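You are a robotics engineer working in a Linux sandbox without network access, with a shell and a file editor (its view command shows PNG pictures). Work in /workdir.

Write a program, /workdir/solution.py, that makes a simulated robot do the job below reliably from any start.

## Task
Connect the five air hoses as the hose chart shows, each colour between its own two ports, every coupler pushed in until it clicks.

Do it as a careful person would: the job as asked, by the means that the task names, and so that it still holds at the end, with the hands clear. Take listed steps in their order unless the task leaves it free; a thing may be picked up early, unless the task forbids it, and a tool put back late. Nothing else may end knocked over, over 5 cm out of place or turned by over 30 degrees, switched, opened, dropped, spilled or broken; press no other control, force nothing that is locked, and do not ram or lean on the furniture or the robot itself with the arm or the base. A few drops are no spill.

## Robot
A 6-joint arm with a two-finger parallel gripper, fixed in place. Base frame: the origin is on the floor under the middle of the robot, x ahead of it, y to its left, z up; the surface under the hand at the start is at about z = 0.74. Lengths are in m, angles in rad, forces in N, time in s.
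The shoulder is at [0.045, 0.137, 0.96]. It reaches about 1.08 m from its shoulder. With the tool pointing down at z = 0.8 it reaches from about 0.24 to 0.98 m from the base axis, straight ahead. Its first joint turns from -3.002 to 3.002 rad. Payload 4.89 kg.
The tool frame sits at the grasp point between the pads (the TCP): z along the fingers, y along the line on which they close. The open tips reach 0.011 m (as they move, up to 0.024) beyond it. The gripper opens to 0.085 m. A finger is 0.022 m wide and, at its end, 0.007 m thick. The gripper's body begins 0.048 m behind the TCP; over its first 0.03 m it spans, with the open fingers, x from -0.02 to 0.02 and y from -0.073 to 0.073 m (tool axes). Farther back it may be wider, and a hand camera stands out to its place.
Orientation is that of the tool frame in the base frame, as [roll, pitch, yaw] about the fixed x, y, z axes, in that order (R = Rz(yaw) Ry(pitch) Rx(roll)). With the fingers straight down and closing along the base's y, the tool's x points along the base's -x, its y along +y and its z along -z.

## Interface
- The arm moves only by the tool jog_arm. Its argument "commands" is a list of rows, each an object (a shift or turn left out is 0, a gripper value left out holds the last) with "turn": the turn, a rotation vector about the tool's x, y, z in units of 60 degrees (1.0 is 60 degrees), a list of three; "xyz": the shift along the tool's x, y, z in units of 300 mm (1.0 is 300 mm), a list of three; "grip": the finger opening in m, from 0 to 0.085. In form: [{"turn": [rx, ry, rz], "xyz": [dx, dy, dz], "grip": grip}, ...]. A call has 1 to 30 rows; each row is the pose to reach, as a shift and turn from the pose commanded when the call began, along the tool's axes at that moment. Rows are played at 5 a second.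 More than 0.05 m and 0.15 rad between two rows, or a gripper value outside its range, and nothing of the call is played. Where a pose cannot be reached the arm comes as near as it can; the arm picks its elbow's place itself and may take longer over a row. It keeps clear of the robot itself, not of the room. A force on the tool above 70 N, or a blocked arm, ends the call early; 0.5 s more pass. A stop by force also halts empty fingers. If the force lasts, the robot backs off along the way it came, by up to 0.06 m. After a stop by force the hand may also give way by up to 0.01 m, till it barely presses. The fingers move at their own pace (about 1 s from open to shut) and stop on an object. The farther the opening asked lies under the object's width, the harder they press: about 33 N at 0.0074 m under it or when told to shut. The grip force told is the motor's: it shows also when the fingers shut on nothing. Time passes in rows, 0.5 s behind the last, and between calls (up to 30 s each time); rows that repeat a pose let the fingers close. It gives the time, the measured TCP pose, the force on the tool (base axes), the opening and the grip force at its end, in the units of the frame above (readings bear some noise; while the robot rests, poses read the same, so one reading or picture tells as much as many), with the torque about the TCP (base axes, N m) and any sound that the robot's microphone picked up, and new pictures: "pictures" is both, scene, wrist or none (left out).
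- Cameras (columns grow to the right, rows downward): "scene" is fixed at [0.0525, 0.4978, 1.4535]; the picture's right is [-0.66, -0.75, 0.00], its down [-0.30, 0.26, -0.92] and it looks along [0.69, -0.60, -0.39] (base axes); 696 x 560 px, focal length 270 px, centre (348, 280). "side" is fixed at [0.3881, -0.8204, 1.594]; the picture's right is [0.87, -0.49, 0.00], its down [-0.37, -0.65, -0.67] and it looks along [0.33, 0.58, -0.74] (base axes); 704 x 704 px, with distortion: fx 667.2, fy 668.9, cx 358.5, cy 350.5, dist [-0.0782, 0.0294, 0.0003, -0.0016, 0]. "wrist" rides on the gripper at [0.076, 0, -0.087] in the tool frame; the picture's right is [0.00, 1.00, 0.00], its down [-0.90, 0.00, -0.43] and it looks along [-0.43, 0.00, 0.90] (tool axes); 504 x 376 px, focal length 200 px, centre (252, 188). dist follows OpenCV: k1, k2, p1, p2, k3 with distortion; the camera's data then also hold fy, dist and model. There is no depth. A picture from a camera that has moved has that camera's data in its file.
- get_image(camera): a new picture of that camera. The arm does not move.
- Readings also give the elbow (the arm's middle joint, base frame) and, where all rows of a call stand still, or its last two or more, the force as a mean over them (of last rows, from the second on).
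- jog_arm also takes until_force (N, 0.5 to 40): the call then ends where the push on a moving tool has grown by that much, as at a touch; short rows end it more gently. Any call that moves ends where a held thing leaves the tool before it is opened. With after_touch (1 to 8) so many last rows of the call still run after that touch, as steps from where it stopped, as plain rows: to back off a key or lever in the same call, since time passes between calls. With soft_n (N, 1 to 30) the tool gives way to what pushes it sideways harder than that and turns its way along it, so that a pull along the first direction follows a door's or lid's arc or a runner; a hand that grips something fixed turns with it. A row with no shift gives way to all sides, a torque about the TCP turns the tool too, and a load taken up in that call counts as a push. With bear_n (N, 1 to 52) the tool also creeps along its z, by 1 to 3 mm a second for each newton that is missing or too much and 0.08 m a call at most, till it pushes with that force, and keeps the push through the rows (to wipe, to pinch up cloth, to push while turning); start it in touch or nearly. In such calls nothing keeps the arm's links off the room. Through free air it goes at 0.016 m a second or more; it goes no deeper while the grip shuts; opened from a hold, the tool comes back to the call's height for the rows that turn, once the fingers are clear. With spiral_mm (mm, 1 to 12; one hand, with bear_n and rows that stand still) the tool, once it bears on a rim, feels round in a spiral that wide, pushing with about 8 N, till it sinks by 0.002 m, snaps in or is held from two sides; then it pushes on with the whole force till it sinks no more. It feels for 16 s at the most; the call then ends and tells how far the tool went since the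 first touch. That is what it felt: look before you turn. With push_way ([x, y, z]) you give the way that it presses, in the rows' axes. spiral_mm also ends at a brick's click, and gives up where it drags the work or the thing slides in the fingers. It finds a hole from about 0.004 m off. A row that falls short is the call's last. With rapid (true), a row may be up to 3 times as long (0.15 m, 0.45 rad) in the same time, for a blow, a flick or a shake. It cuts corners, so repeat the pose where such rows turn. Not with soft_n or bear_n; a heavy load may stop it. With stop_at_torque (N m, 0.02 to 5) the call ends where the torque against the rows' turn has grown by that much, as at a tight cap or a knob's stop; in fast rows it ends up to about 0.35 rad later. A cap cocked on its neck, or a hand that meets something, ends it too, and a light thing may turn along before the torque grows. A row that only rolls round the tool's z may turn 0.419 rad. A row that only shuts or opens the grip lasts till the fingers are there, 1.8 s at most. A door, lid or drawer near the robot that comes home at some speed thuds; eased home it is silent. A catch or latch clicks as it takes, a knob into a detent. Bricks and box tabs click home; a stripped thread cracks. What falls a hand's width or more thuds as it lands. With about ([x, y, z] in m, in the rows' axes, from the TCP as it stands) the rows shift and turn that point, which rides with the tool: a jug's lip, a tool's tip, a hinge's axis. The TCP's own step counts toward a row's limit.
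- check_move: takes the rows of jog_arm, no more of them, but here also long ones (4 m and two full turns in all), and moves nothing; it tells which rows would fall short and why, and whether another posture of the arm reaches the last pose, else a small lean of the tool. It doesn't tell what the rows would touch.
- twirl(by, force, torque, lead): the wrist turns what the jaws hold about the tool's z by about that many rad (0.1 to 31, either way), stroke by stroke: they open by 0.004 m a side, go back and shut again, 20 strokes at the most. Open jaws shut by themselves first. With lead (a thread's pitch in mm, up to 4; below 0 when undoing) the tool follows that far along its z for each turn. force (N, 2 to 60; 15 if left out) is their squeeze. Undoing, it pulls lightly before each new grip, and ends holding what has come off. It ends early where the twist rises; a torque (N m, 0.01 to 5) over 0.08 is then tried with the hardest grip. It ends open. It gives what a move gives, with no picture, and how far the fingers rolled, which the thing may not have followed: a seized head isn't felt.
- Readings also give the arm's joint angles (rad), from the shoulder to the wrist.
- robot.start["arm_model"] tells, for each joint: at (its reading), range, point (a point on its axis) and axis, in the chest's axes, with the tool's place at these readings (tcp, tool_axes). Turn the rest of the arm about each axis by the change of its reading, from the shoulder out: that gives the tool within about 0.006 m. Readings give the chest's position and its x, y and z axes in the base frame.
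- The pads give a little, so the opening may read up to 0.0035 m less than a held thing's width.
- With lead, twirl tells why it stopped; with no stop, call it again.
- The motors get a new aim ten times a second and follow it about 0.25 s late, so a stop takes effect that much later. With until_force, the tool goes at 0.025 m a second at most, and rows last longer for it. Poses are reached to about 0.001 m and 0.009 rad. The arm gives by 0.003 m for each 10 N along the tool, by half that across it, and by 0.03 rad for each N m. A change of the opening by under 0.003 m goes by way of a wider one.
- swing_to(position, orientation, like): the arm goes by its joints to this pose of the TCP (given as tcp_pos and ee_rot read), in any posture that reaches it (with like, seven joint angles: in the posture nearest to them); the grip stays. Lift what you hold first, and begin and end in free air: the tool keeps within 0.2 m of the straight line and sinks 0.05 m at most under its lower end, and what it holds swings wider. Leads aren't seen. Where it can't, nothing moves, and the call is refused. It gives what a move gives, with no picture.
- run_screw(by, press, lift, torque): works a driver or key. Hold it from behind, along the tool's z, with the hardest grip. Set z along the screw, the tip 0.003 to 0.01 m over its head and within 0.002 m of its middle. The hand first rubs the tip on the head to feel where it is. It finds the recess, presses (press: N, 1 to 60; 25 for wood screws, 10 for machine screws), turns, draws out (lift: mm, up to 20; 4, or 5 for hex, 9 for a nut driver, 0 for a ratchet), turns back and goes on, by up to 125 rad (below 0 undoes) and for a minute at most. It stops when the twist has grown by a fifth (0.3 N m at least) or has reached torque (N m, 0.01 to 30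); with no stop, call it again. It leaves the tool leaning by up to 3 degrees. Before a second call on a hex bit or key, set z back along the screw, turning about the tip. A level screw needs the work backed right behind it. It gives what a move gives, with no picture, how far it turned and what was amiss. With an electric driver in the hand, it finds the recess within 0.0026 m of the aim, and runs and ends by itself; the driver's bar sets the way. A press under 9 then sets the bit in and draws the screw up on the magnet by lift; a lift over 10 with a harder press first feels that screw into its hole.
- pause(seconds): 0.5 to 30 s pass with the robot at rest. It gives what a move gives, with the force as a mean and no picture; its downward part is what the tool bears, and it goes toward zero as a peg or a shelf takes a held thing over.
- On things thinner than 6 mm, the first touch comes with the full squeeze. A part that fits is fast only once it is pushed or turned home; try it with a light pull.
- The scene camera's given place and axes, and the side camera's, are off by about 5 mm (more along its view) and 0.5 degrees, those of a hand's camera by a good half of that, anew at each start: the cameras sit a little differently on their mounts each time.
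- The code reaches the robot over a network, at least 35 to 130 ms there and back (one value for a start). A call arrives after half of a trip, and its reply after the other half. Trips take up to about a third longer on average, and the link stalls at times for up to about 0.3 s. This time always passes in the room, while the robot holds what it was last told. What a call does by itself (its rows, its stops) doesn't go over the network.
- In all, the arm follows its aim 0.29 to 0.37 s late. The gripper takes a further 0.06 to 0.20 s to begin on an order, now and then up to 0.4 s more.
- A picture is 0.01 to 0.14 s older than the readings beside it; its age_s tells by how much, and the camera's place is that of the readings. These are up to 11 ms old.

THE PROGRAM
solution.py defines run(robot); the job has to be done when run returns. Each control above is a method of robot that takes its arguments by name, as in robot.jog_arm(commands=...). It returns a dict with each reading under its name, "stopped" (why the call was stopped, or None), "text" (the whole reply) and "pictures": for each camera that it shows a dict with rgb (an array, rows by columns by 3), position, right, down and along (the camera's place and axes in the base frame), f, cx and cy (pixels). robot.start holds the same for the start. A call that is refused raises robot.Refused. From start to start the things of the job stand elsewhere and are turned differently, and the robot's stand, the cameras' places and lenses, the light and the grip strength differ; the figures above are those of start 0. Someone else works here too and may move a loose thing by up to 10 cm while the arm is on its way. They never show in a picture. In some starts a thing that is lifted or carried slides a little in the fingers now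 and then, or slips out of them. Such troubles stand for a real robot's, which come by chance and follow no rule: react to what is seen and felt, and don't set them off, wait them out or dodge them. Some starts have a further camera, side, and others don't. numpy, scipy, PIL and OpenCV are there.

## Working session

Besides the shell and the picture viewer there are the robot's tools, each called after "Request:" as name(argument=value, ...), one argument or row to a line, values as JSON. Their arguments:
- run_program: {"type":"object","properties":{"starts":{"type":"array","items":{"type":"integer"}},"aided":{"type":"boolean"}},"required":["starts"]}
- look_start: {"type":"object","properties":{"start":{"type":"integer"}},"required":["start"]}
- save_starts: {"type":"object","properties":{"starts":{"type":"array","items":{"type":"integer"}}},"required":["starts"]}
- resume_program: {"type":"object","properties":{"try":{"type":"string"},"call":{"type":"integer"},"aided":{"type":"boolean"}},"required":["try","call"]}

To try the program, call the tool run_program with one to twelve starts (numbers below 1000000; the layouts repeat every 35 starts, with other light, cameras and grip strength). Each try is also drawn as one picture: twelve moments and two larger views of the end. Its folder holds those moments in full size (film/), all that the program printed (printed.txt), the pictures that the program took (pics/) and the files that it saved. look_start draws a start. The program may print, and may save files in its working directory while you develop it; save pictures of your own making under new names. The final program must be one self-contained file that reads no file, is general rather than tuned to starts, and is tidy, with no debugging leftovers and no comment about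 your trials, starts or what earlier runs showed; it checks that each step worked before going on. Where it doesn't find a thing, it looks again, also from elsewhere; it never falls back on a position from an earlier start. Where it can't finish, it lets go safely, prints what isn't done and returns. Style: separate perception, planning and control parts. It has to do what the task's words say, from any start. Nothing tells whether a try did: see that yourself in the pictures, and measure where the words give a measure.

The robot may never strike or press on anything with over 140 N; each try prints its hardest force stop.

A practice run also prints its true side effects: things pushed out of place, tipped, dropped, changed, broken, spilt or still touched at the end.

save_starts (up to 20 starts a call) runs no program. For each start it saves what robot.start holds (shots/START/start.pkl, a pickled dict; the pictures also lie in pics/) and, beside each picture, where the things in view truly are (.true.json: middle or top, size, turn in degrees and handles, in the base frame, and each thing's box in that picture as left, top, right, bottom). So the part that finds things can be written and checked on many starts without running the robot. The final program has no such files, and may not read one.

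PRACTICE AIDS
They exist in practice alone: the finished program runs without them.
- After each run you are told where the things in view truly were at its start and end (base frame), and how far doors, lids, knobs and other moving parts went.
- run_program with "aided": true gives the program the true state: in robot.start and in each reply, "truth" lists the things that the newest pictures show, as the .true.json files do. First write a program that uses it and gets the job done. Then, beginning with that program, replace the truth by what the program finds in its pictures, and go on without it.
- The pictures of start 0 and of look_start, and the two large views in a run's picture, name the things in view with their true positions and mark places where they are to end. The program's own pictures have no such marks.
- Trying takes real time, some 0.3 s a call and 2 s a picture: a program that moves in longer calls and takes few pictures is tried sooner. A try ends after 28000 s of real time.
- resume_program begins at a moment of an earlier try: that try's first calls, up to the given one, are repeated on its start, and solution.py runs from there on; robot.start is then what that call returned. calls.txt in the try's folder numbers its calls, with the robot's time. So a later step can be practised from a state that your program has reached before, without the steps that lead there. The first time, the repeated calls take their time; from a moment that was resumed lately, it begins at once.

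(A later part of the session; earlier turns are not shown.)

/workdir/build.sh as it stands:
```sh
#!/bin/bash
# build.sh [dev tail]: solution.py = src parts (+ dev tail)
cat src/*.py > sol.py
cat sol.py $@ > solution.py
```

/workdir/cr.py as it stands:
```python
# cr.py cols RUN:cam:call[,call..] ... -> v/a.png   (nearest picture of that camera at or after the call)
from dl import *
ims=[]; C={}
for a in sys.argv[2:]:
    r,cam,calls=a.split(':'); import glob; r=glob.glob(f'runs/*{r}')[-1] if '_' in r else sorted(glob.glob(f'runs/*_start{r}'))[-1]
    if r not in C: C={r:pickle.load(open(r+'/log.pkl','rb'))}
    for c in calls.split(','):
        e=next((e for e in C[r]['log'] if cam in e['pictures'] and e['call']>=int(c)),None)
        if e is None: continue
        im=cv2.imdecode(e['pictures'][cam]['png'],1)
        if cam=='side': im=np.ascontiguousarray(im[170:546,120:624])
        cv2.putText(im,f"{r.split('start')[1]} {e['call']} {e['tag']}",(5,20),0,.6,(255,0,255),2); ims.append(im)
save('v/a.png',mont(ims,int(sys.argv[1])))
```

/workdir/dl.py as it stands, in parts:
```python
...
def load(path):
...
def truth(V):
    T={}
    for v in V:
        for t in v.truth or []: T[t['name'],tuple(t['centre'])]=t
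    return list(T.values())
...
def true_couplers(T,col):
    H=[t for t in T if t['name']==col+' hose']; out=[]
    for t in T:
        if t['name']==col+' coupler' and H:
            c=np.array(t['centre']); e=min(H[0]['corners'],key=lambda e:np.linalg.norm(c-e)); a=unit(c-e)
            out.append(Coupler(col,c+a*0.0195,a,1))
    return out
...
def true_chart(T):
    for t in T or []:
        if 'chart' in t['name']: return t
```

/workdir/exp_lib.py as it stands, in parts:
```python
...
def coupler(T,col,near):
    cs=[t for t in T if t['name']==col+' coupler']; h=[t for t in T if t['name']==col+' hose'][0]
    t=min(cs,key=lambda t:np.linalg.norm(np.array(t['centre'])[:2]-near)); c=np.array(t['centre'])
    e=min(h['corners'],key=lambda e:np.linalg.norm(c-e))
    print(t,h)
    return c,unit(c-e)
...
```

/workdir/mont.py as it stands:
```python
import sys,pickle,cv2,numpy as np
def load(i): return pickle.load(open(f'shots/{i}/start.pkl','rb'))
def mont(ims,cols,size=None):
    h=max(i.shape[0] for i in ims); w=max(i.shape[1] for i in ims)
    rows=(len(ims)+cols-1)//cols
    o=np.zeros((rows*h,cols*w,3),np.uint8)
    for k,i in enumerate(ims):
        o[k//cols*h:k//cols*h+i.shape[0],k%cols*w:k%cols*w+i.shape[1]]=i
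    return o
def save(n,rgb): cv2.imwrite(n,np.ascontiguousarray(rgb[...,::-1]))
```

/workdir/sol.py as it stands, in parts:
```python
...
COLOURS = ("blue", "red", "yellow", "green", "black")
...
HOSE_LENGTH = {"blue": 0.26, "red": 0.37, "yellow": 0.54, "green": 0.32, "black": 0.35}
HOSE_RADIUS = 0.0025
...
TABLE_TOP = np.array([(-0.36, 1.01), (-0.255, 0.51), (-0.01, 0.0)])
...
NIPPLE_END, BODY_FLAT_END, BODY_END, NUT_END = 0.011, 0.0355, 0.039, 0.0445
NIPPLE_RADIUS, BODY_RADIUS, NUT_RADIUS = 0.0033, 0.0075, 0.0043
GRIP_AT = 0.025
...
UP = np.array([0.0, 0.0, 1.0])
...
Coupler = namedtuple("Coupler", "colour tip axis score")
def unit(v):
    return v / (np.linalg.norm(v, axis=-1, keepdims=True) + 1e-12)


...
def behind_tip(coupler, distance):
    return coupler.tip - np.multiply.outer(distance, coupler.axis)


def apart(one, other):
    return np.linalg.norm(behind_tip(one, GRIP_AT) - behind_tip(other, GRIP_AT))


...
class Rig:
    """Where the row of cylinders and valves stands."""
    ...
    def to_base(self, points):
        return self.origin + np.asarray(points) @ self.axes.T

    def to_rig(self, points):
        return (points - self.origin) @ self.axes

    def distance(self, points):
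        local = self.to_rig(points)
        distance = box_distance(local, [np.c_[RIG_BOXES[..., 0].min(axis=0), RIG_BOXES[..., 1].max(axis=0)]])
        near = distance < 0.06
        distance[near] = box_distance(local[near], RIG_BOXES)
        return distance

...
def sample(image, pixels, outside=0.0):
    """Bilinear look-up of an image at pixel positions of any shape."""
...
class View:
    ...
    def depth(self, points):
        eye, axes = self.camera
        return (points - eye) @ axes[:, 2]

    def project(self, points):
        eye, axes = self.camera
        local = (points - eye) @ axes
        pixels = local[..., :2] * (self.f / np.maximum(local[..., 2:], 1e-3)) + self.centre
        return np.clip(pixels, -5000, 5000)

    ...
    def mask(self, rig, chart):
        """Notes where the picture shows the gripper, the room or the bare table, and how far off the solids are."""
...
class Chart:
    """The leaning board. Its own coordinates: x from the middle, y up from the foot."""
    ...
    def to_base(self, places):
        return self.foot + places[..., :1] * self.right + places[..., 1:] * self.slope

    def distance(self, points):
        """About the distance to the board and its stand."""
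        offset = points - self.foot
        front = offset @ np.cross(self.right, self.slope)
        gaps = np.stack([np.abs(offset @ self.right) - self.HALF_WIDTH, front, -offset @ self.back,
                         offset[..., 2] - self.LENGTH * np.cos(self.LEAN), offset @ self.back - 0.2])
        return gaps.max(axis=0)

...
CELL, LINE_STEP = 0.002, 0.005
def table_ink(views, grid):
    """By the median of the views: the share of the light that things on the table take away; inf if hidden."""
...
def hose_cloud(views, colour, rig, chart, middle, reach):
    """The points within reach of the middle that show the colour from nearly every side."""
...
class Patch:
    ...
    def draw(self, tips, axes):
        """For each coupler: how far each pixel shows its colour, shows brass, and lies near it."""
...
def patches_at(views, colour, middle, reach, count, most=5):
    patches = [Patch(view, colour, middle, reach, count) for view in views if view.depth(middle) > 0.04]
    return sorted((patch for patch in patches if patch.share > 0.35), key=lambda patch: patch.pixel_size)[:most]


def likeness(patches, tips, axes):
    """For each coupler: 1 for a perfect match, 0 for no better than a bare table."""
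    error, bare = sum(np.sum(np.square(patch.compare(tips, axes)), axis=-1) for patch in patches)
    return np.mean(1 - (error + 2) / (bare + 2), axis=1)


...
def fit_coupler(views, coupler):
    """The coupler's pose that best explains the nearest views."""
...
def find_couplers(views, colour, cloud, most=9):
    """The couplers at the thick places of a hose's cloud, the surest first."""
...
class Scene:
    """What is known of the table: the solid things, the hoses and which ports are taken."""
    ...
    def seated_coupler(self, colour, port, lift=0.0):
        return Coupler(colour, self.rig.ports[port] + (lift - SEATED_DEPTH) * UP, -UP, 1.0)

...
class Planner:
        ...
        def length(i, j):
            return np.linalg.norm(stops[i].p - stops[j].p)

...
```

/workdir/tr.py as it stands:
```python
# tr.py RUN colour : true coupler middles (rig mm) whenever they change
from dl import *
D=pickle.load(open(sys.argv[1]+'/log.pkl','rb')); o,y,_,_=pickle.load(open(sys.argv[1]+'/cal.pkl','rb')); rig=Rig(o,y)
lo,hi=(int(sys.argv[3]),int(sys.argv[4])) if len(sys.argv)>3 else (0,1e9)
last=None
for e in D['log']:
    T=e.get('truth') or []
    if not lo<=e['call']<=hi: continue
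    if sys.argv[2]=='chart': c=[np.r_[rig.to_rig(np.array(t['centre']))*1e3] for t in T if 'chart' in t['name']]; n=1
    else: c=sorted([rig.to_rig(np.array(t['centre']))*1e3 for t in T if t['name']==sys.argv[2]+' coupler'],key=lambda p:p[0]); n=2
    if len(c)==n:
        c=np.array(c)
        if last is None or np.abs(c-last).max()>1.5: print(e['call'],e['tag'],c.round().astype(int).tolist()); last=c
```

```bash
cd /workdir; sed -n '/^166 /,/^230 /p' runs/014_start159/log.txt | cut -c1-260 | head -50; python3 tr.py runs/014_start159 blue 150 230; echo; awk '$1>=296 && $1<=440' runs/014_start163/log.txt | cut -c1-330 | head -70
```

```text
166 312 PLUG blue 2 C(blue [12.9  0.  35.4] [0.   0.77 0.64] 0.88)
167 316     carry [] P([222.  -19.4 103.9]) F [ 0.2 -0.6 -0.2] open 0.0148 clicks 0 
169 317 fit_held  -> C(blue [11.3  0.7 35.1] [0.01 0.77 0.63] 0.89) 
173 325 FOLLOW SPIRAL wrist_force: [-0.4, 0.3, 0.3] | mean force: [-0.66, -0.19, 7.88] | opening: 0.0148 | the tool went since the first touch: [-0.0005, 0.0001, -0.0092] | heard: snap | stopped in row 3: it sank and bears again, or is held from two sides; the
173 325     feel_in [] P([220.7 -21.1  74.9]) F [ 0.2 -0.7  7.9] open 0.0148 clicks 1 stopped in row 3: it sank and bears again, or is held from t
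175 327     shift [[0.    0.    0.001]] P([220.7 -21.   75. ]) F [-0.2 -1.1 -3.8] open 0.0148 clicks 1 
177 330     shift [[ 0.     0.    -0.008]] P([220.6 -21.1  74.9]) F [0.9 0.3 1.1] open 0.0148 clicks 1 stopped in row 5: the force on the tool changed by as much a
178 331 is_held_down  -> True 
179 333     set_grip [0.0240] P([220.6 -21.1  74.9]) F [0.1 0.3 0.1] open 0.024 clicks 1 
193 357 free_couplers  -> [] 
193 357 SETBACK the coupler is not where it was expected
212 383 free_couplers  -> [] 3s
215 398     set_grip [0.0000] P([220.4 -20.3  77.6]) F [2.  0.1 0.3] open 0.0145 clicks 1 
215 398 grip_in_port [blue 2 0.0000] -> True 
216 401     carry [] P([220.  -19.1 106.5]) F [-0.2 -0.9 -0.8] open 0.0145 clicks 1 
217 403     carry [] P([ 206.3 -117.3  115.8]) F [0.3 0.2 0.3] open 0.0145 clicks 1 
217 403 LAY [L(0.12 p2 [ 441. -135.    3.])]
217 403 route [P([ 206.3 -117.3  115.8]) P([ 229.  -112.9  335.6])] [P([ 229.  -112.9  335.6])]
218 406     carry [] P([ 230.7 -112.4  335.6]) F [0.2 0.3 0.3] open 0.0145 clicks 1 
219 408     carry [] P([ 334.8 -139.4  333. ]) F [-0.2  0.2 -0.1] open 0.0145 clicks 1 
221 414     carry [] P([ 203.5 -143.3  116.4]) F [-0.3  0.   0.1] open 0.0145 clicks 1 
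223 414 PLUG blue 2 C(blue [15.   0.  34.2] [0.   0.77 0.64] 1.00)
224 417     carry [] P([221.9 -16.4 103.6]) F [ 0.5 -1.1 -0.6] open 0.0145 clicks 1 
226 418 fit_held  -> C(blue [12.3  0.9 35.7] [0.01 0.76 0.65] 0.89) 
229 427 FOLLOW SPIRAL wrist_force: [0.4, -0.2, -0.5] | mean force: [-0.71, 0.02, 8.36] | opening: 0.0145 | the tool went since the first touch: [-0.0028, -0.0006, -0.0124] | heard: snap | stopped in row 3: it sank and bears again, or is held from two sides; th
229 427     feel_in [] P([220.5 -20.8  75.9]) F [-0.  -0.7  8.4] open 0.0145 clicks 2 stopped in row 3: it sank and bears again, or is held from t
231 429     shift [[0.    0.    0.001]] P([220.5 -20.7  76. ]) F [ 0.6 -1.5 -3.9] open 0.0145 clicks 2 
233 432     shift [[ 0.     0.    -0.008]] P([220.5 -20.8  75.9]) F [ 0.5 -0.9 -0.7] open 0.0145 clicks 2 stopped in row 5: the force on the tool changed by as much a
234 433 is_held_down  -> True 
235 435     set_grip [0.0240] P([220.5 -20.8  75.9]) F [0.1 0.1 0.1] open 0.024 clicks 2 
249 458 free_couplers  -> [C(blue [404.8 -72.2   1.7] [ 0.44 -0.61 -0.66] 0.83)] 
249 458 inspect [C(blue [ 441. -135.    3.] [ 0.76 -0.46 -0.45] 1.00)] -> [[V V V V] C(blue [404.8 -72.2   1.7] [ 0.44 -0.61 -0.66] 0.83)] 4s
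249 458 grasps C(blue [404.8 -72.2   1.7] [ 0.44 -0.61 -0.66] 0.83) [G(0.37 w0.028 z[ 0.58  0.04 -0.82] yz-0.58)]
252 469 match  -> 0.8828 
256 474     shift [[ 0.0007 -0.0092 -0.0131]] P([383.3 -66.1  33.8]) F [ 0.3 -0.2  0.4] open 0.0278 clicks 2 
257 476     set_grip [0.0000] P([383.2 -66.1  33.8]) F [-0.2 -0.2  0. ] open 0.015 clicks 2 
258 477     carry [] P([365.7 -66.7  58.8]) F [-0.1 -1.  -0.7] open 0.015 clicks 2 
258 477 route [P([365.7 -66.7  58.8]) P([ 288.  -123.7  115.8])] [P([ 288.  -123.7  115.8])]
259 479     carry [] P([ 287.9 -124.6  115.7]) F [ 0.5 -0.4  0. ] open 0.0146 clicks 2 
259 479 PLUG blue 3 C(blue [ 8.1  0.  38.3] [0.   0.65 0.76] 0.84)
260 482     carry [] P([288.3 -18.  105.8]) F [-1.1 -0.2 -1. ] open 0.0146 clicks 2 
262 483 fit_held  -> C(blue [ 9.3  1.  38.3] [-0.    0.72  0.7 ] 0.89) 
266 491 FOLLOW SPIRAL wrist_force: [1.1, 1.0, 1.3] | mean force: [-0.28, -0.34, 9.8] | opening: 0.0146 | the tool went since the first touch: [-0.0013, 0.0001, -0.0094] | heard: snap | stopped in row 3: it sank and bears again, or is held from two sides; the c
266 491     feel_in [] P([289.  -19.8  78.2]) F [ 0.3 -0.3  9.8] open 0.0146 clicks 3 stopped in row 3: it sank and bears again, or is held from t
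268 493     shift [[0.    0.    0.001]] P([289.  -19.8  78.3]) F [ 1.6  0.6 -2.9] open 0.0146 clicks 3 
270 496     shift [[ 0.     0.    -0.008]] P([289.1 -19.8  78.3]) F [-0.1  1.2  0.1] open 0.0146 clicks 3 stopped in row 5: the force on the tool changed by as much a
271 497 is_held_down  -> True 
272 498     set_grip [0.0240] P([289.  -19.8  78.3]) F [ 0.1  0.1 -0.1] open 0.024 clicks 3 
292 526 line (460, [-266, 55], [174, 103])
292 526 line (625, [-240, -97], [275, 134])
151 inspect [[148, -139, 7], [441, -47, 7]]
165 carry [[220, -166, 100], [412, -153, 18]]
169 check_hold [[222, 0, 92], [388, -54, 16]]
181 plug [[221, -1, 65], [396, -58, 15]]
222 carry [[222, -136, 103], [426, -139, 16]]
226 check_hold [[222, 3, 90], [393, -58, 15]]

298 538 match  -> 0.9326 
302 543     shift [[ 0.0032 -0.0027 -0.0154]] P([614.  -62.9  29.7]) F [ 0.2 -0.   0.7] open 0.0273 clicks 3 
303 546     set_grip [0.0000] P([614.  -62.9  29.7]) F [0.3 0.  0.2] open 0.0159 clicks 3 
304 547     carry [] P([608.4 -68.9  60.4]) F [ 0.9  0.4 -0.5] open 0.0159 clicks 3 
304 547 route [P([608.4 -68.9  60.4]) P([ 510.3 -122.2  111.5])] [P([ 510.3 -122.2  111.5])]
305 550     carry [] P([ 510.4 -122.9  108.5]) F [-1.  -0.1 -0.6] open 0.0153 clicks 3 
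305 550 PLUG green 8 C(green [17.   0.  30.7] [0.   0.86 0.5 ] 0.93)
306 552     carry [] P([505.  -18.  100.9]) F [ 0.6  0.2 -0.5] open 0.0146 clicks 3 
308 553 fit_held  -> C(green [16.9 -0.3 31.6] [0.02 0.85 0.52] 0.93) 
312 560 FOLLOW SPIRAL wrist_force: [-0.3, -1.7, 1.7] | mean force: [-1.51, -0.16, 8.36] | opening: 0.0146 | the tool went since the first touch: [-0.0022, 0.0001, -0.009] | stopped in row 3: it sank and bears again, or is held from two sides; the commanded pose is now the measured one
312 560     feel_in [] P([504.4 -20.8  76.7]) F [ 0.2 -1.5  8.4] open 0.0146 clicks 3 stopped in row 3: it sank and bears again, or is held from t
314 563     set_grip [0.0170] P([504.3 -20.8  76.7]) F [-0.1  0.1 -0.1] open 0.0168 clicks 3 
315 565     set_grip [0.0000] P([504.4 -20.8  76.8]) F [0.2 0.  0.2] open 0.015 clicks 3 
316 566     shift [[ 0.     0.    -0.015]] P([504.4 -21.1  76.6]) F [-0.4  1.1  2. ] open 0.015 clicks 3 stopped in row 5: the force on the tool changed by as much a
318 568     shift [[ 0.0003 -0.0002  0.0013]] P([504.4 -20.8  76.8]) F [ 0.8 -0.2 -2.4] open 0.015 clicks 3 
320 570     shift [[-0.0002 -0.0001 -0.0015]] P([504.4 -20.9  76.7]) F [ 0.6 -0.5  2.8] open 0.015 clicks 3 
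322 572     shift [[0.     0.0001 0.0011]] P([504.4 -20.9  76.7]) F [ 0.1 -0.   0.4] open 0.015 clicks 3 
323 574     shift [[0.    0.    0.014]] P([504.6 -21.2  90.8]) F [ 0.4 -0.1  0.1] open 0.015 clicks 3 
324 575     carry [] P([505.3 -19.  100.1]) F [ 0.1 -0.3 -0.8] open 0.015 clicks 3 
326 576 fit_held  -> C(green [16.9 -0.3 31.9] [0.01 0.85 0.52] 0.93) 
330 586 FOLLOW SPIRAL wrist_force: [0.1, -0.9, 0.4] | mean force: [-0.75, -0.1, 8.39] | opening: 0.015 | the tool went since the first touch: [-0.0033, 0.0005, -0.0098] | stopped in row 3: it sank and bears again, or is held from two sides; the commanded pose is now the measured one
330 586     feel_in [] P([504.5 -20.4  76.9]) F [ 0.1 -0.8  8.4] open 0.015 clicks 3 stopped in row 3: it sank and bears again, or is held from t
332 588     set_grip [0.0170] P([504.5 -20.4  76.9]) F [ 0.   0.2 -0. ] open 0.0168 clicks 3 
333 590     set_grip [0.0000] P([504.5 -20.4  76.9]) F [ 0.2 -0.1  0. ] open 0.0146 clicks 3 
334 592     shift [[ 0.     0.    -0.015]] P([504.5 -20.7  76.8]) F [0.6 0.5 1.2] open 0.0146 clicks 3 stopped in row 5: the force on the tool changed by as much a
336 594     shift [[ 0.0002 -0.0001  0.0012]] P([504.6 -20.5  76.9]) F [-3.6  2.3  0.6] open 0.0146 clicks 3 
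338 596     shift [[0.0009 0.0012 0.0004]] P([504.5 -20.3  77. ]) F [-0.3 -2.5 -3.3] open 0.0146 clicks 3 
340 598     shift [[-0.0011 -0.0001 -0.001 ]] P([504.5 -20.5  76.9]) F [ 0.3 -0.8  2.8] open 0.0146 clicks 3 
341 600     shift [[0.    0.    0.014]] P([504.7 -20.2  91.2]) F [ 0.2 -0.1  0.2] open 0.0146 clicks 3 
342 600     carry [] P([505.6 -16.6 100.3]) F [-0.2 -0.4  0. ] open 0.0146 clicks 3 
344 602 fit_held  -> C(green [16.6  0.5 32.6] [0.01 0.85 0.53] 0.93) 
348 611 FOLLOW SPIRAL wrist_force: [1.7, -1.8, 1.6] | mean force: [-0.17, -0.06, 9.69] | opening: 0.0146 | the tool went since the first touch: [-0.0018, 0.0002, -0.0058] | stopped in row 3: it sank and bears again, or is held from two sides; the commanded pose is now the measured one
348 611     feel_in [] P([504.7 -20.5  76.8]) F [ 0.1 -0.2  9.7] open 0.0146 clicks 3 stopped in row 3: it sank and bears again, or is held from t
350 614     set_grip [0.0170] P([504.7 -20.5  76.8]) F [ 0.1 -0.1  0.1] open 0.0168 clicks 3 
351 616     set_grip [0.0000] P([504.7 -20.5  76.8]) F [ 0.3 -0.   0.2] open 0.0145 clicks 3 
352 617     shift [[ 0.     0.    -0.015]] P([504.8 -20.8  76.6]) F [0.4 0.2 2. ] open 0.0145 clicks 3 stopped in row 5: the force on the tool changed by as much a
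354 619     shift [[ 0.0003 -0.0001  0.0012]] P([504.7 -20.5  76.8]) F [ 1.4 -2.2  0.9] open 0.0145 clicks 3 
356 621     shift [[-0.0009 -0.0005  0.0003]] P([504.9 -20.6  76.8]) F [-2.2 -0.1 -3. ] open 0.0145 clicks 3 
358 623     shift [[ 0.0006  0.0011 -0.0012]] P([504.9 -20.6  76.8]) F [-2.6 -1.  -0.5] open 0.0145 clicks 3 
359 625     shift [[0.    0.    0.014]] P([504.7 -19.2  89.9]) F [ 0.1  0.4 -0.7] open 0.0145 clicks 3 
360 626     carry [] P([504.5 -19.  103.1]) F [ 0.4 -1.   0.2] open 0.0145 clicks 3 
362 627 fit_held  -> C(green [16.5  0.  32.4] [0.01 0.85 0.53] 0.93) 
366 637 FOLLOW SPIRAL wrist_force: [1.3, -0.2, 1.6] | mean force: [-0.55, -0.01, 9.45] | opening: 0.0145 | the tool went since the first touch: [-0.0015, 0.0001, -0.0055] | stopped in row 3: it sank and bears again, or is held from two sides; the commanded pose is now the measured one
366 637     feel_in [] P([504.7 -19.9  77.1]) F [ 0.  -0.6  9.4] open 0.0145 clicks 3 stopped in row 3: it sank and bears again, or is held from t
368 639     set_grip [0.0170] P([504.7 -19.9  77.1]) F [-0.1  0.1  0.3] open 0.0169 clicks 3 
369 641     set_grip [0.0000] P([504.8 -20.   77.1]) F [ 0.1 -0.   0.2] open 0.0148 clicks 3 
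370 643     shift [[ 0.     0.    -0.015]] P([504.6 -20.2  76.9]) F [1.2 1.3 2. ] open 0.0148 clicks 3 stopped in row 5: the force on the tool changed by as much a
372 645     shift [[ 0.0005 -0.0001  0.0013]] P([504.9 -19.8  77.3]) F [-2.  -2.4 -2. ] open 0.0148 clicks 3 
374 647     shift [[-0.0013  0.0008 -0.0007]] P([504.9 -20.   77.1]) F [-0.7  2.4  0.9] open 0.0148 clicks 3 
376 649     shift [[0.001  0.0005 0.    ]] P([504.7 -20.   77.2]) F [2.6 1.3 1.4] open 0.0148 clicks 3 
377 651     shift [[0.    0.    0.014]] P([503.1 -20.2  90.4]) F [ 0.   0.2 -0.8] open 0.0148 clicks 3 
378 653     carry [] P([ 510.8 -121.5  113.2]) F [-0.2  0.1 -0.1] open 0.0148 clicks 3 
379 653 SETBACK the coupler did not click in
380 653 route [P([ 510.8 -121.5  113.2]) P([ 510.8 -123.1   46.3])] [P([ 510.8 -123.1   46.3])]
382 657     set_grip [0.0240] P([ 510.7 -124.9   47. ]) F [-0.1 -0.2 -0.1] open 0.0236 clicks 3 
401 682 free_couplers  -> [C(green [ 543.6 -136.4    3.8] [ 0.14 -0.95 -0.29] 0.82)] 
401 682 grasps C(green [ 543.6 -136.4    3.8] [ 0.14 -0.95 -0.29] 0.82) [G(0.00 w0.028 z[ 0.06 -0.39 -0.92] yz-0.00)]
413 702 free_couplers  -> [C(green [ 543.3 -137.2    3.7] [ 0.13 -0.95 -0.3 ] 0.92)] 
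413 702 inspect [C(green [ 543.6 -136.4    3.8] [ 0.14 -0.95 -0.29] 0.82)] -> [[V V V V] C(green [ 543.3 -137.2    3.7] [ 0.13 -0.95 -0.3 ] 0.92)] 3s
413 702 grasps C(green [ 543.3 -137.2    3.7] [ 0.13 -0.95 -0.3 ] 0.92) [G(0.00 w0.028 z[ 0.05 -0.38 -0.92] yz-0.00)]
416 709 match  -> 0.9498 
420 715     shift [[ 0.     0.    -0.016]] P([ 539.4 -110.1   29.1]) F [-0.5  0.4  0. ] open 0.0275 clicks 3 
421 717     set_grip [0.0000] P([ 539.5 -110.1   29.1]) F [0.2 0.  0.1] open 0.0149 clicks 3 
422 718     carry [] P([ 539.5 -109.9   60.8]) F [0.8 0.7 0.5] open 0.0149 clicks 3 
422 718 route [P([ 539.5 -109.9   60.8]) P([ 505.  -121.1  115.1])] [P([ 505.  -121.1  115.1])]
423 721     carry [] P([ 505.  -119.7  112.4]) F [-0.4  0.2  0.5] open 0.0149 clicks 3 
423 721 PLUG green 8 C(green [15.5  0.  33.9] [0.   0.77 0.64] 0.93)
424 724     carry [] P([504.5 -16.6 103.9]) F [-0.1 -0.3 -0.5] open 0.0149 clicks 3 
426 725 fit_held  -> C(green [16.5 -0.4 34.5] [0.01 0.76 0.65] 0.95) 
430 732 FOLLOW SPIRAL wrist_force: [2.1, 0.1, 1.1] | mean force: [-0.87, -0.41, 8.88] | opening: 0.0149 | the tool went since the first touch: [-0.0013, 0.0, -0.007] | heard: snap | stopped in row 3: it sank and bears again, or is held from two sides; the commanded pose is now the measured one
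```

```bash
cd /workdir; cat > t16.py <<'E'
from dl import *
r='runs/014_start163'
D,V,rig,m=load(r)
for v in V:
    if v.tag=='check_hold' and 300<v.e['call']<430:
        T=[t for t in v.truth if t['name']=='green coupler']
        print(v.e['call'],[{k:t[k] for k in t if k not in('name','box')} for t in T if np.linalg.norm(np.array(t['centre'])-v.tool.p)<0.05], [ (np.round(rig.to_rig(c.tip)*1e3,1),np.round(c.axis@rig.axes,2)) for c in true_couplers(v.truth,'green') if np.linalg.norm(c.tip-v.tool.p)<0.06],np.round(rig.to_rig(v.tool.p)*1e3,1))
E
python3 t16.py; python3 cr.py 3 163:wrist:298,308,326,426 163:side:379,430
```

```text
308 [{'centre': [0.579, -0.385, 0.83], 'size': [0.015, 0.015, 0.039], 'yaw': 179.0, 'tilt': 2, 'foot_top_z': [0.81, 0.849]}] [(array([504.9,   2. ,  70.5]), array([ 0.  ,  0.04, -1.  ]))] [505.1 -18.2 100.7]
326 [{'centre': [0.578, -0.386, 0.829], 'size': [0.015, 0.015, 0.039], 'yaw': 179.0, 'tilt': 1, 'foot_top_z': [0.809, 0.849]}] [(array([5.067e+02, 1.000e-01, 6.950e+01]), array([ 0.04, -0.  , -1.  ]))] [505.2 -18.9 100.3]
344 [{'centre': [0.58, -0.385, 0.829], 'size': [0.015, 0.015, 0.039], 'yaw': 179.0, 'tilt': 2, 'foot_top_z': [0.809, 0.849]}] [(array([504.9,   1.3,  69.5]), array([-0.  , -0.04, -1.  ]))] [505.5 -16.5 100.5]
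362 [{'centre': [0.578, -0.385, 0.831], 'size': [0.015, 0.015, 0.039], 'yaw': 179.0, 'tilt': 3, 'foot_top_z': [0.812, 0.851]}] [(array([505.7,  -0.7,  71.5]), array([ 0.04, -0.04, -1.  ]))] [504.4 -19.  103.2]
426 [{'centre': [0.577, -0.385, 0.828], 'size': [0.015, 0.015, 0.039], 'yaw': 180.0, 'tilt': 1, 'foot_top_z': [0.809, 0.848]}] [(array([504.9,  -1.7,  68.5]), array([-0.  , -0.04, -1.  ]))] [504.6 -16.8 103.8]
```

```bash
cd /workdir; cat > t17.py <<'E'
from dl import *
r='runs/014_start159'
D,V,rig,m=load(r); chart=Chart(*pickle.load(open(r+'/chart.pkl','rb')))
for lo,hi in ((181,193),(194,212),(237,249)):
    vs=[v for v in V if lo<v.e['call']<=hi]
    for v in vs: v.mask(rig,chart)
    place=rig.to_base((0.425,-0.125,0.012))
    cl=hose_cloud(vs,'blue',rig,chart,place,0.12)
    c=[c for c in true_couplers(truth(vs),'blue') if c.tip[2]<0.76][0]
    mid=behind_tip(c,GRIP_AT)
    crowd=cKDTree(cl).query_ball_point(cl,0.009,return_length=True)
    print(len(vs),len(cl),crowd.max(),(np.linalg.norm(cl-mid,axis=1)<0.02).sum(),fit_coupler(vs,c).score,[round(v.depth(mid),2) for v in vs],[round(x.score,2) for x in find_couplers(vs,'blue',cl)])
E
python3 t17.py; python3 cr.py 4 159:wrist:184,187,190,193,240,243,246,249
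```

```text
4 49 40 49 0.8503756636790663 [np.float64(0.21), np.float64(0.24), np.float64(0.13), np.float64(0.21)] []
6 312 158 299 0.47621434796624357 [np.float64(0.41), np.float64(0.41), np.float64(0.41), np.float64(0.39), np.float64(0.39), np.float64(0.34)] []
4 423 170 374 0.8383297405505911 [np.float64(0.19), np.float64(0.24), np.float64(0.18), np.float64(0.14)] [np.float64(0.83)]
```

```bash
cd /workdir; cat > t18.py <<'E'
import re,glob,numpy as np,collections
R=collections.defaultdict(list)
for d in sorted(glob.glob('runs/014_start*')):
    for l in open(d+'/log.txt'):
        m=re.search(r'inspect \[C\((\w+) \[([^\]]*)\] \[([^\]]*)\] 1.00\)\] -> .*C\(\w+ \[([^\]]*)\] \[([^\]]*)\] ([\d.]+)',l)
        if m:
            a,_,b,ax=[np.array(m[i].split(),float) for i in (2,3,4,5)]
            if abs(a[2]-3)<0.1: R[m[1]].append((int(d[-3:]),int(a[1]),*(b-a)[:2].round().astype(int).tolist(),float(m[6])))
for c in R: print(c,R[c])
E
python3 t18.py; grep -h seat_match runs/014_start*/log.txt | sed -E 's/.*C\((\w+) \[ *([-0-9.]+).*-> \[(.*)\].*/\1 \2 \3/' | awk '{k=$1" "int($2); a[k]=a[k]" "int($3*1e4)/10"/"int($4*100)} END{for(k in a) print k,a[k]}' | sort
```

```text
blue [(140, -165, -33, 40, 0.88), (142, -165, -53, 34, 0.83), (145, -105, -18, 23, 0.8), (147, -165, -47, 72, 0.72), (159, -135, -36, 63, 0.83), (163, -135, -34, 67, 0.86), (164, -165, -48, 84, 0.85), (170, -105, -20, 24, 0.81), (171, -105, -11, 37, 0.89), (173, -105, -9, 26, 0.81)]
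green [(140, -105, -10, 0, 0.93), (142, -105, 6, 18, 0.91), (145, -105, -65, -69, 0.91), (147, -105, -6, 1, 0.92), (159, -105, -11, 26, 0.91), (163, -105, 4, 34, 0.92), (164, -105, 7, 16, 0.92), (170, -105, 4, 18, 0.92), (171, -105, 7, 30, 0.93), (173, -105, 13, 28, 0.92)]
black [(140, -105, 22, 14, 0.82), (147, -105, 26, 24, 0.8), (159, -105, 20, 17, 0.81), (163, -105, 19, 15, 0.81), (170, -105, 10, 2, 0.83), (171, -105, 22, 11, 0.82), (173, -105, 19, 5, 0.8)]
red [(140, -135, -1, 3, 0.94), (147, -135, 4, 24, 0.92), (159, -135, -3, 16, 0.94), (163, -135, 4, 22, 0.94), (171, -135, 7, 8, 0.94), (173, -135, -3, -1, 0.94)]
yellow [(140, -105, -47, 36, 0.98), (142, -105, -47, 9, 0.98), (147, -105, -51, 40, 0.98), (159, -105, 26, 25, 0.98), (163, -105, -48, 39, 0.97), (170, -135, -61, 9, 0.98), (171, -105, -50, 51, 0.97), (173, -105, -48, 30, 0.98)]
black 432  0/79 0/77 0/78 -0.5/80 0/69
black 615  0/81 0/73 0.5/79 -0.5/79 -0.5/72
blue 220  0.5/58 -1.5/37 0/38 0.5/32 12/-23 0/63 0/47
blue 288  0.5/10 -0.5/6 1.5/43 1/51 0/16 0/1
green 360  1/74 0.5/74 0/73 0/72 1/62
green 505  1/85 0.5/85 0/88 0/87 0.5/84
red 110  1/62 0.5/58 -1.5/53 0.5/41 1/21
red 324  0/-59 0/72 -0.5/74 -0.5/-57 0/42
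yellow 0  -1/92 2.5/83 2.5/86 -2/92 -3/86
yellow 396  0/94 -1/91 -1/94 -1/95 -1/90
```

```bash
cd /workdir; python3 cr.py 4 140:wrist:648,651,654,657 171:wrist:640,652,655,658; grep -n -A3 "check_seats\|seat_match" runs/014_start140/log.txt | cut -c1-150 | head -30; python3 - <<'E'
import pickle
for s in (140,171):
    D=pickle.load(open(f'/workdir/runs/014_start{s}/log.pkl','rb')); print([(e['call'],e['tag']) for e in D['log'] if e['call']>630 and 'wrist' in e['pictures']])
E
```

```text
277:659 1123 seat_match [[V V V V] C(blue [220.   -0.9  45.4] [ 0.  0. -1.] 1.00)] -> [0.0005 0.5849] 
278:659 1123 seat_match [[V V V V] C(blue [288.    0.   45.4] [ 0.  0. -1.] 1.00)] -> [0.0005 0.1026] 
279-662 1134     set_grip [0.0000] P([289.3 -18.9  87.5]) F [-0.  -1.6  1.9] open 0.016 clicks 10 
280-662 1134 grip_in_port [blue 3 0.0080] -> True 
281-663 1136     shift [[ 0.     0.    -0.015]] P([289.  -18.5  83.7]) F [-1.2 -0.1  0.1] open 0.016 clicks 10 stopped in row 6: the force on the tool
--
303:700 1183 seat_match [[V V V V] C(red [110.    0.   45.4] [ 0.  0. -1.] 1.00)] -> [0.0010 0.6278] 
304:700 1183 seat_match [[V V V V] C(red [324.    0.   45.4] [ 0.  0. -1.] 1.00)] -> [0.0000 -0.5932] 
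305-703 1193     set_grip [0.0000] P([324.8 -18.7  91.7]) F [-1.3 -3.9  2.3] open 0.0149 clicks 11 
306-703 1193 grip_in_port [red 4 0.0080] -> True 
307-704 1194     shift [[ 0.     0.    -0.015]] P([324.7 -20.4  85.5]) F [-2.  -7.8 21.9] open 0.0149 clicks 11 
--
317:720 1216 seat_match [[V V V V] C(yellow [ 0.   0.  45.4] [ 0.  0. -1.] 1.00)] -> [-0.0010 0.9239] 
318:720 1216 seat_match [[V V V V] C(yellow [396.    0.   45.4] [ 0.  0. -1.] 1.00)] -> [0.0000 0.9443] 
319:720 1216 seat_match [[V V V V] C(green [360.    0.   45.4] [ 0.  0. -1.] 1.00)] -> [0.0010 0.7475] 
320:720 1216 seat_match [[V V V V] C(green [505.    0.   45.4] [ 0.  0. -1.] 1.00)] -> [0.0010 0.8504] 
321:720 1216 seat_match [[V V V V] C(black [432.    0.   45.4] [ 0.  0. -1.] 1.00)] -> [0.0000 0.7906] 
322:720 1216 seat_match [[V V V V] C(black [615.    0.   45.4] [ 0.  0. -1.] 1.00)] -> [0.0000 0.8179] 
323-722 1219 real 1748.6293909549713
[(631, 'check_hold'), (650, 'check_seats'), (653, 'check_seats'), (656, 'check_seats'), (659, 'check_seats'), (686, 'check_hold')]
[(640, 'check_seats'), (643, 'check_seats'), (646, 'check_seats'), (649, 'check_seats')]
```

```bash
cd /workdir; python3 cr.py 4 140:wrist:650,653,656,659 171:wrist:640,643,646,649
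```

```text
(no output)
```

View /workdir/v/a.png

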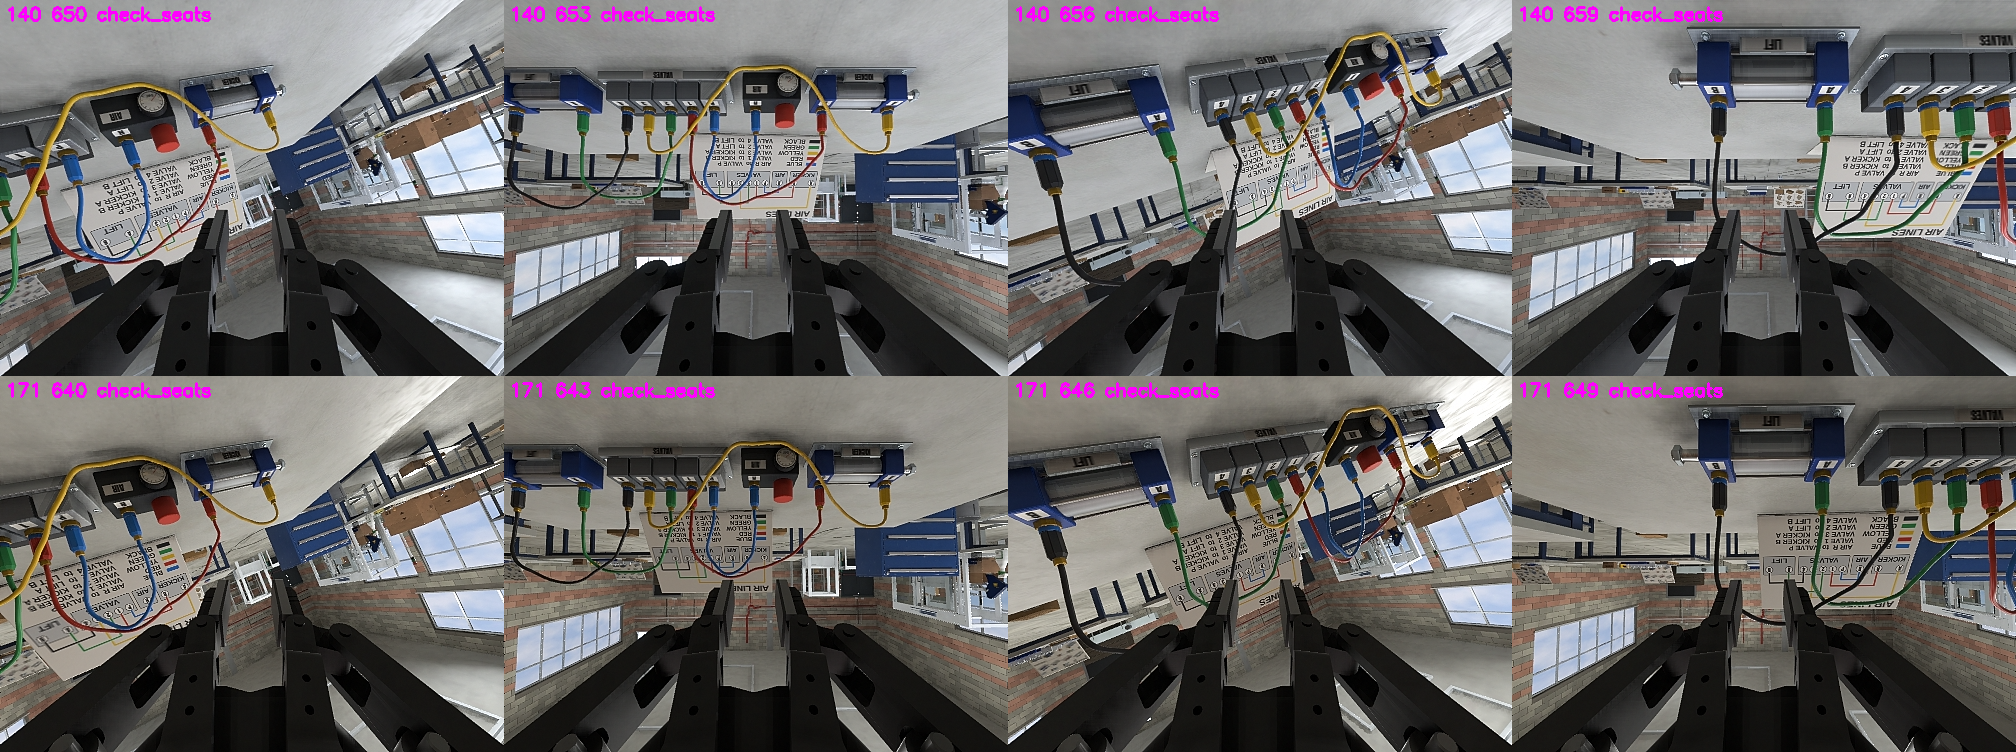

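```bash
cd /workdir; cat > t19.py <<'E'
from dl import *
W={'blue':(2,3),'red':(1,4),'yellow':(0,6),'green':(5,8),'black':(7,9)}
def sm(views,coupler):
    lifts = np.arange(-0.003, 0.0121, 0.0005)
    out=[]
    for patch in patches_at(views, coupler.colour, behind_tip(coupler, GRIP_AT), 0.032, 3000, 3):
        s=likeness([patch], coupler.tip + lifts[:, None] * UP, np.tile(coupler.axis, (len(lifts), 1)))
        body=patch.draw(coupler.tip[None],coupler.axis[None])[0][0]>0.9
        out.append((round(lifts[s.argmax()]*1e3,1),int(s.max()*100),int(100*patch.body[body].mean())))
    return out
import collections; R=collections.defaultdict(list)
for r in sorted(glob.glob('runs/014_start*')):
    D,V,rig,m=load(r); chart=Chart(*pickle.load(open(r+'/chart.pkl','rb')))
    vs=[v for v in V if v.tag=='check_seats'][:4]
    if not vs: continue
    for v in vs: v.mask(rig,chart)
    sc=Scene(rig,chart,W); T=truth(vs)
    for c in W:
        for p in W[c]:
            k=sc.seated_coupler(c,p); ok=any(apart(k,t)<0.004 for t in true_couplers(T,c))
            R[c,p].append(('+' if ok else '-')+r[-3:]+':'+' '.join('%g/%d/%d'%x for x in sm(vs,k)))
for k in R: print(k,' | '.join(R[k]))
E
python3 t19.py
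```

```text
('blue', 2) +140:0.5/63/99 0.5/51/98 0.5/60/98 | +147:-1.5/38/77 -1.5/36/74 -2.5/47/86 | +159:0/48/87 3.5/34/85 -1.5/41/90 | +163:0.5/52/96 -3/14/92 -1/49/93 | +170:11.5/-38/44 12/-4/46 8.5/1/65 | +171:0/68/97 0/56/97 0.5/66/97 | +173:0.5/43/86 -0.5/50/85 0/50/77
('blue', 3) -140:0.5/68/99 12/-32/64 0.5/72/98 | +147:12/-10/31 -2/38/80 -3/47/82 | +159:0.5/45/87 2.5/43/86 -3/40/85 | +163:0.5/65/98 2.5/45/95 -2/33/91 | -170:0.5/49/87 0/62/87 -2/38/90 | +171:-0.5/69/99 12/-23/62 0/75/98 | -173:12/-10/43 -0.5/51/90 -0.5/58/86
('red', 1) +140:1/57/97 1.5/67/96 0.5/73/97 | +147:12/-19/59 0.5/59/81 -0.5/48/77 | +159:-1/61/90 2/60/86 0.5/62/83 | +163:-1.5/52/94 0.5/54/96 0.5/70/96 | -170:10/-26/0 12/-27/0 11.5/-2/0 | +171:0/39/98 0.5/44/97 -0.5/69/98 | +173:9/-5/73 1/63/80 0.5/59/83
('red', 4) +140:0/42/91 12/-125/53 1/6/92 | +147:-0.5/49/82 1.5/31/77 11.5/-165/24 | +159:0/73/98 0.5/71/92 2.5/56/89 | +163:-0.5/73/95 0/77/97 3/54/95 | -170:8.5/0/0 10/0/0 -3/4/0 | +171:-1/41/91 12/-104/57 0/6/93 | +173:-0.5/50/86 1/23/84 8.5/-70/62
('yellow', 0) +140:-1/91/97 -1.5/92/96 3.5/88/96 | +147:1.5/88/97 -0.5/74/81 4/76/80 | +159:2.5/85/93 -1.5/81/90 4/76/83 | +163:2.5/88/96 3.5/83/96 2.5/87/98 | +170:-3/91/95 2/77/91 -3/82/89 | +171:-2/92/98 -3/92/98 2.5/88/99 | +173:-3/89/89 -3/83/83 3.5/79/84
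('yellow', 6) +140:0/93/99 0/95/98 -1.5/94/99 | +147:-1/89/94 -3/90/90 0/81/93 | +159:-1/92/96 0/89/94 4/81/94 | +163:-1/94/99 -1/94/98 3/83/98 | +170:0.5/89/95 -1.5/93/96 0/92/97 | +171:-1/94/99 -1.5/96/99 -1/94/99 | +173:1/89/96 -2/92/94 -1.5/83/93
('green', 5) +140:1/73/95 0.5/75/97 1/78/94 | +147:0.5/66/90 0/68/79 1.5/62/80 | +159:0.5/75/94 1/73/85 3.5/53/86 | +163:0/72/98 1/78/96 3/54/89 | +170:0.5/67/93 1/75/89 1/78/89 | +171:0.5/74/97 0/69/99 0.5/78/95 | +173:1/60/90 1/67/86 -0.5/50/88
('green', 8) +140:1/83/95 1/85/96 1/74/94 | +147:0.5/82/89 0.5/77/84 1/69/84 | +159:0.5/88/98 0.5/81/88 2/63/85 | +163:0/90/97 0.5/86/95 1/53/94 | +170:1/84/95 1/83/91 0.5/76/96 | +171:0/89/97 0.5/85/97 0.5/71/97 | +173:0.5/85/89 0.5/82/90 0/70/84
('black', 7) +140:0/75/95 0/83/93 0.5/71/90 | +147:-0.5/70/91 -0.5/76/88 -0.5/58/85 | +159:0/76/95 0.5/79/88 -2/49/83 | +163:0/76/96 0/79/92 -2.5/40/87 | +170:0.5/70/92 0/74/86 0/71/91 | +171:-0.5/76/96 -1/85/89 -0.5/75/93 | +173:0.5/65/92 0/75/88 -1.5/54/90
('black', 9) +140:0/78/95 0.5/85/93 0/67/91 | +147:-1/72/91 -1/78/87 -1/60/83 | +159:0/69/91 -0.5/80/94 -1/61/87 | +163:1/75/91 0.5/84/94 -1/46/85 | +170:0.5/67/91 0/78/91 -1/57/85 | +171:-0.5/73/94 -0.5/88/96 -1/62/91 | +173:-1/67/92 0/81/94 -1/71/92
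```

```bash
cd /workdir; cat > t20.py <<'E'
# cache ink maps of all surveys of some runs -> inks/*.pkl
from dl import *
os.makedirs('inks',exist_ok=True)
for r in sys.argv[1:]:
    if not os.path.exists(r+'/chart.pkl'): continue
    D,V,rig,m=load(r); chart=Chart(*pickle.load(open(r+'/chart.pkl','rb'))); groups=[]; prev=None
    for v in V:
        if v.tag=='survey':
            if prev is None or prev.tag!='survey' or len(groups[-1])==6 or v.e['call']-prev.e['call']>4: groups.append([])
            groups[-1].append(v)
        prev=v
    out=[]
    for vs in groups:
        if len(vs)<4: continue
        t=true_chart(truth(vs)); ch=chart
        if t:
            ch=Chart(np.zeros(3),np.radians(t['yaw'])); ch=Chart(np.r_[t['centre'][:2],rig.table+0.002]-0.0968*ch.back,ch.yaw)
        for v in vs: v.mask(rig,ch)
        (u_low, u_high), (v_low, v_high), _ = TABLE_TOP
        u, v = np.meshgrid(np.arange(u_low + 0.015, u_high - 0.015, CELL), np.arange(v_low + 0.015, v_high - 0.1, CELL))
        grid = rig.to_base(np.stack([u, v, np.full_like(u, HOSE_RADIUS)], axis=-1))
        T=truth(vs); tc={c:[rig.to_rig(np.array(t['centre'])) for t in T if t['name']==c+' coupler'] for c in COLOURS}
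        out.append((vs[-1].e['call'],table_ink(vs,grid).astype(np.float16),tc))
        for v in vs: v.cover=v.free=v.known=v.plain=None
    pickle.dump((rig.origin,rig.yaw,out),open('inks/'+r.split('/')[-1]+'.pkl','wb'))
E
time python3 t20.py runs/014_start* ; du -sh inks; df -h /workdir | tail -1
```

```text
148M	inks
/dev/vda        252G  5.3G   76G   7% /
real	3m16.986s
user	3m16.267s
sys	0m2.563s
```

```bash
cd /workdir; cat > src/28_trace.py <<'E'
# How much of the red, green and blue light each hose takes away.
INKS = unit(np.array([(0.9, 0.58, 0.2), (0.35, 0.9, 0.9), (0.2, 0.38, 0.95), (0.9, 0.5, 0.8), (1.0, 1.0, 1.0)]))
CELL, LINE_STEP = 0.002, 0.005


def table_ink(views, grid):
    """By the median of the views: the share of the light that things on the table take away; inf if hidden."""
    inks = []
    for view in views:
        image, pixels = view.rgb.astype(np.float32) + 2, view.project(grid)
        bare = cv2.morphologyEx(cv2.blur(image, (3, 3)), cv2.MORPH_CLOSE, np.ones((17, 17), np.uint8))
        inks.append(np.where(sample(view.plain, pixels)[..., None] > 0.9, sample(1 - image / bare, pixels), np.inf))
    inks = np.sort(inks, axis=0)
    count = np.isfinite(inks).sum(axis=0, keepdims=True)
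    middles = [np.take_along_axis(inks, index, axis=0)[0] for index in ((count - 1) // 2, count // 2)]
    return np.where(count[0] > 1, np.mean(middles, axis=0), np.inf)


def lying_hoses(views, rig):
    """For each colour, the points of the table that its hose covers.

    Pieces are joined across hidden stretches as far as it takes to make up the hose's length.
    """
    (u_low, u_high), (v_low, v_high), _ = TABLE_TOP
    u, v = np.meshgrid(np.arange(u_low + 0.015, u_high - 0.015, CELL), np.arange(v_low + 0.015, v_high - 0.1, CELL))
    grid = rig.to_base(np.stack([u, v, np.full_like(u, HOSE_RADIUS)], axis=-1))
    ink, gap, around = table_ink(views, grid), rig.distance(grid), np.ones((3, 3), bool)
    not_bare = ndimage.binary_dilation(ink.max(axis=-1) > 0.15, around) & (gap > 0.003)
    ink[np.isinf(ink)] = 0
    kind = np.where((ink.max(axis=-1) > 0.24) & (gap > 0.006), (ink @ INKS.T).argmax(axis=-1), -1)
    kind[(kind == COLOURS.index("black")) & ((ink.max(axis=-1) < 0.38) | (gap < 0.01))] = -1
    covered = {}
    for i, colour in enumerate(COLOURS):
        pieces = ndimage.label(kind == i, around)[0]
        fringe = ndimage.binary_dilation((kind >= 0) & (kind != i), iterations=2)
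        area = np.bincount(pieces[~fringe], minlength=pieces.max() + 1) * CELL ** 2
        choices = []
        for least, reach, through in ((1e-4, 25, not_bare), (1e-4, 90, not_bare), (2e-5, 60, not_bare), (1e-4, 60, None)):
            hose = (pieces > 0) & (area[pieces] > least)
            groups = ndimage.label(ndimage.binary_dilation(hose, around, reach, through), around)[0]
            choices.append(grid[hose & (groups == np.bincount(groups[hose], minlength=1).argmax())])
        covered[colour] = min(choices, key=lambda points: max(length_error(colour, centre_line(points)), 0.025))
    return covered


def centre_line(points):
    """The line from end to end through a hose's points, or None if they are too few."""
    if len(points) < 100:
        return None
    tree = cKDTree(points)
    nodes = np.array([points[near].mean(axis=0) for near in tree.query_ball_point(points[::3], 0.008)])
    gaps = np.linalg.norm(nodes[:, None] - nodes, axis=-1) + 1e-6
    links, end = gaps * np.sqrt(1 + gaps / 0.01), 0
    for _ in range(2):
        far, before = csgraph.dijkstra(links, indices=end, return_predecessors=True)
        end = far.argmax()
    path = [end]
    while before[path[-1]] >= 0:
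        path.append(before[path[-1]])
    run = np.r_[0, np.cumsum(np.linalg.norm(np.diff(nodes[path], axis=0), axis=1))]
    line = np.array([np.interp(np.arange(0, run[-1], LINE_STEP), run, column) for column in nodes[path].T]).T
    return line if len(line) > 16 else None


def length_error(colour, line):
    """By how much a traced line misses the length of the hose with its couplers."""
    return 1.0 if line is None else abs(LINE_STEP * len(line) - HOSE_LENGTH[colour] - 2 * BODY_END)


def end_coupler(colour, line, table):
    """About where the coupler lies at which the line begins."""
    axis = unit(line[1] - line[7])
    tip = line[1] + axis * (0.009 if colour == "yellow" else 0.013)
    return Coupler(colour, np.r_[tip[:2], table + BODY_RADIUS], axis, 1.0)


E
./build.sh; cat > t21.py <<'E'
from dl import *
import sol,collections
S=collections.defaultdict(list); t0=time.time(); n=0
for f in sorted(glob.glob('inks/*.pkl')):
    o,y,out=pickle.load(open(f,'rb')); rig=Rig(o,y)
    for call,ink,tc in out:
        sol.table_ink=lambda v,g:ink.astype(np.float32)
        cov=lying_hoses(None,rig); n+=1
        for c in COLOURS:
            if len(tc[c])!=2 or max(abs(t[2]-0.01) for t in tc[c])>0.015: continue
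            L=centre_line(cov[c])
            if L is None: print(f[-7:-4],call,c,None); continue
            E=[rig.to_rig(behind_tip(end_coupler(c,w,rig.table),0.0195)) for w in (L,L[::-1])]
            e=[min(np.linalg.norm((x-t)[:2]) for x in E) for t in sorted(tc[c],key=lambda t:t[0])]
            S[c].append(len(L)*5)
            if max(e)>0.015 or length_error(c,L)>0.04: print(f[-7:-4],call,c,len(L)*5,np.round(e,3)*1e3,[(t[:2]*1e3).round().astype(int).tolist() for t in sorted(tc[c],key=lambda t:t[0])])
for c in S: print(c,len(S[c]),np.percentile(S[c],[0,10,50,90,100]))
print((time.time()-t0)/n)
E
python3 t21.py
```

```text
142 140 black 445 [ 3. 19.] [[-220, 136], [176, 120]]
142 245 black 445 [ 3. 20.] [[-220, 136], [176, 120]]
142 441 black 445 [ 2. 21.] [[-224, 136], [173, 117]]
142 460 black 440 [ 3. 20.] [[-224, 136], [173, 117]]
142 498 black 445 [ 3. 20.] [[-224, 136], [173, 117]]
142 517 black 445 [ 3. 21.] [[-224, 136], [173, 117]]
145 69 black 360 [ 2. 62.] [[204, 110], [489, 257]]
145 102 black 305 [127. 155.] [[204, 110], [488, 257]]
145 135 black 355 [ 3. 65.] [[204, 110], [488, 257]]
145 169 black 440 [  5. 117.] [[-214, 124], [123, 94]]
145 268 black 450 [  2. 119.] [[-214, 124], [123, 94]]
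145 303 black 430 [264.  11.] [[-254, 135], [13, 85]]
145 404 yellow 355 [ 4. 46.] [[-241, -90], [-78, 77]]
145 404 black 425 [187.  98.] [[-254, 135], [13, 85]]
145 435 black 335 [278. 147.] [[-264, 135], [34, 40]]
145 470 black 270 [176.  59.] [[-274, 142], [4, 78]]
145 574 black 440 [  3. 300.] [[-289, 53], [1, 116]]
145 593 black 440 [  1. 298.] [[-289, 53], [1, 116]]
147 140 red 505 [118.   6.] [[-232, 57], [180, 111]]
147 140 black 450 [ 1. 23.] [[-222, 138], [171, 88]]
147 242 black 440 [ 3. 19.] [[-222, 138], [171, 88]]
147 442 red 505 [107.   2.] [[-234, 55], [179, 112]]
150 103 red 350 [  4. 101.] [[182, 119], [479, 218]]
150 135 red 350 [  2. 100.] [[182, 119], [479, 218]]
150 187 red 350 [  3. 102.] [[182, 119], [479, 218]]
150 219 red 355 [ 3. 98.] [[182, 119], [479, 218]]
164 105 black 445 [16.  3.] [[98, 101], [492, 134]]
164 523 black 350 [76.  6.] [[-401, -87], [-9, -133]]
164 554 black 360 [73.  3.] [[-401, -87], [-9, -133]]
173 308 red 465 [85.  3.] [[-232, 59], [177, 128]]
blue 65 [325. 330. 330. 335. 335.]
red 95 [350. 455. 460. 465. 505.]
yellow 108 [355.  618.5 625.  630.  635. ]
green 78 [390. 395. 400. 400. 410.]
black 97 [270. 425. 435. 445. 450.]
1.1891926446203458
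```

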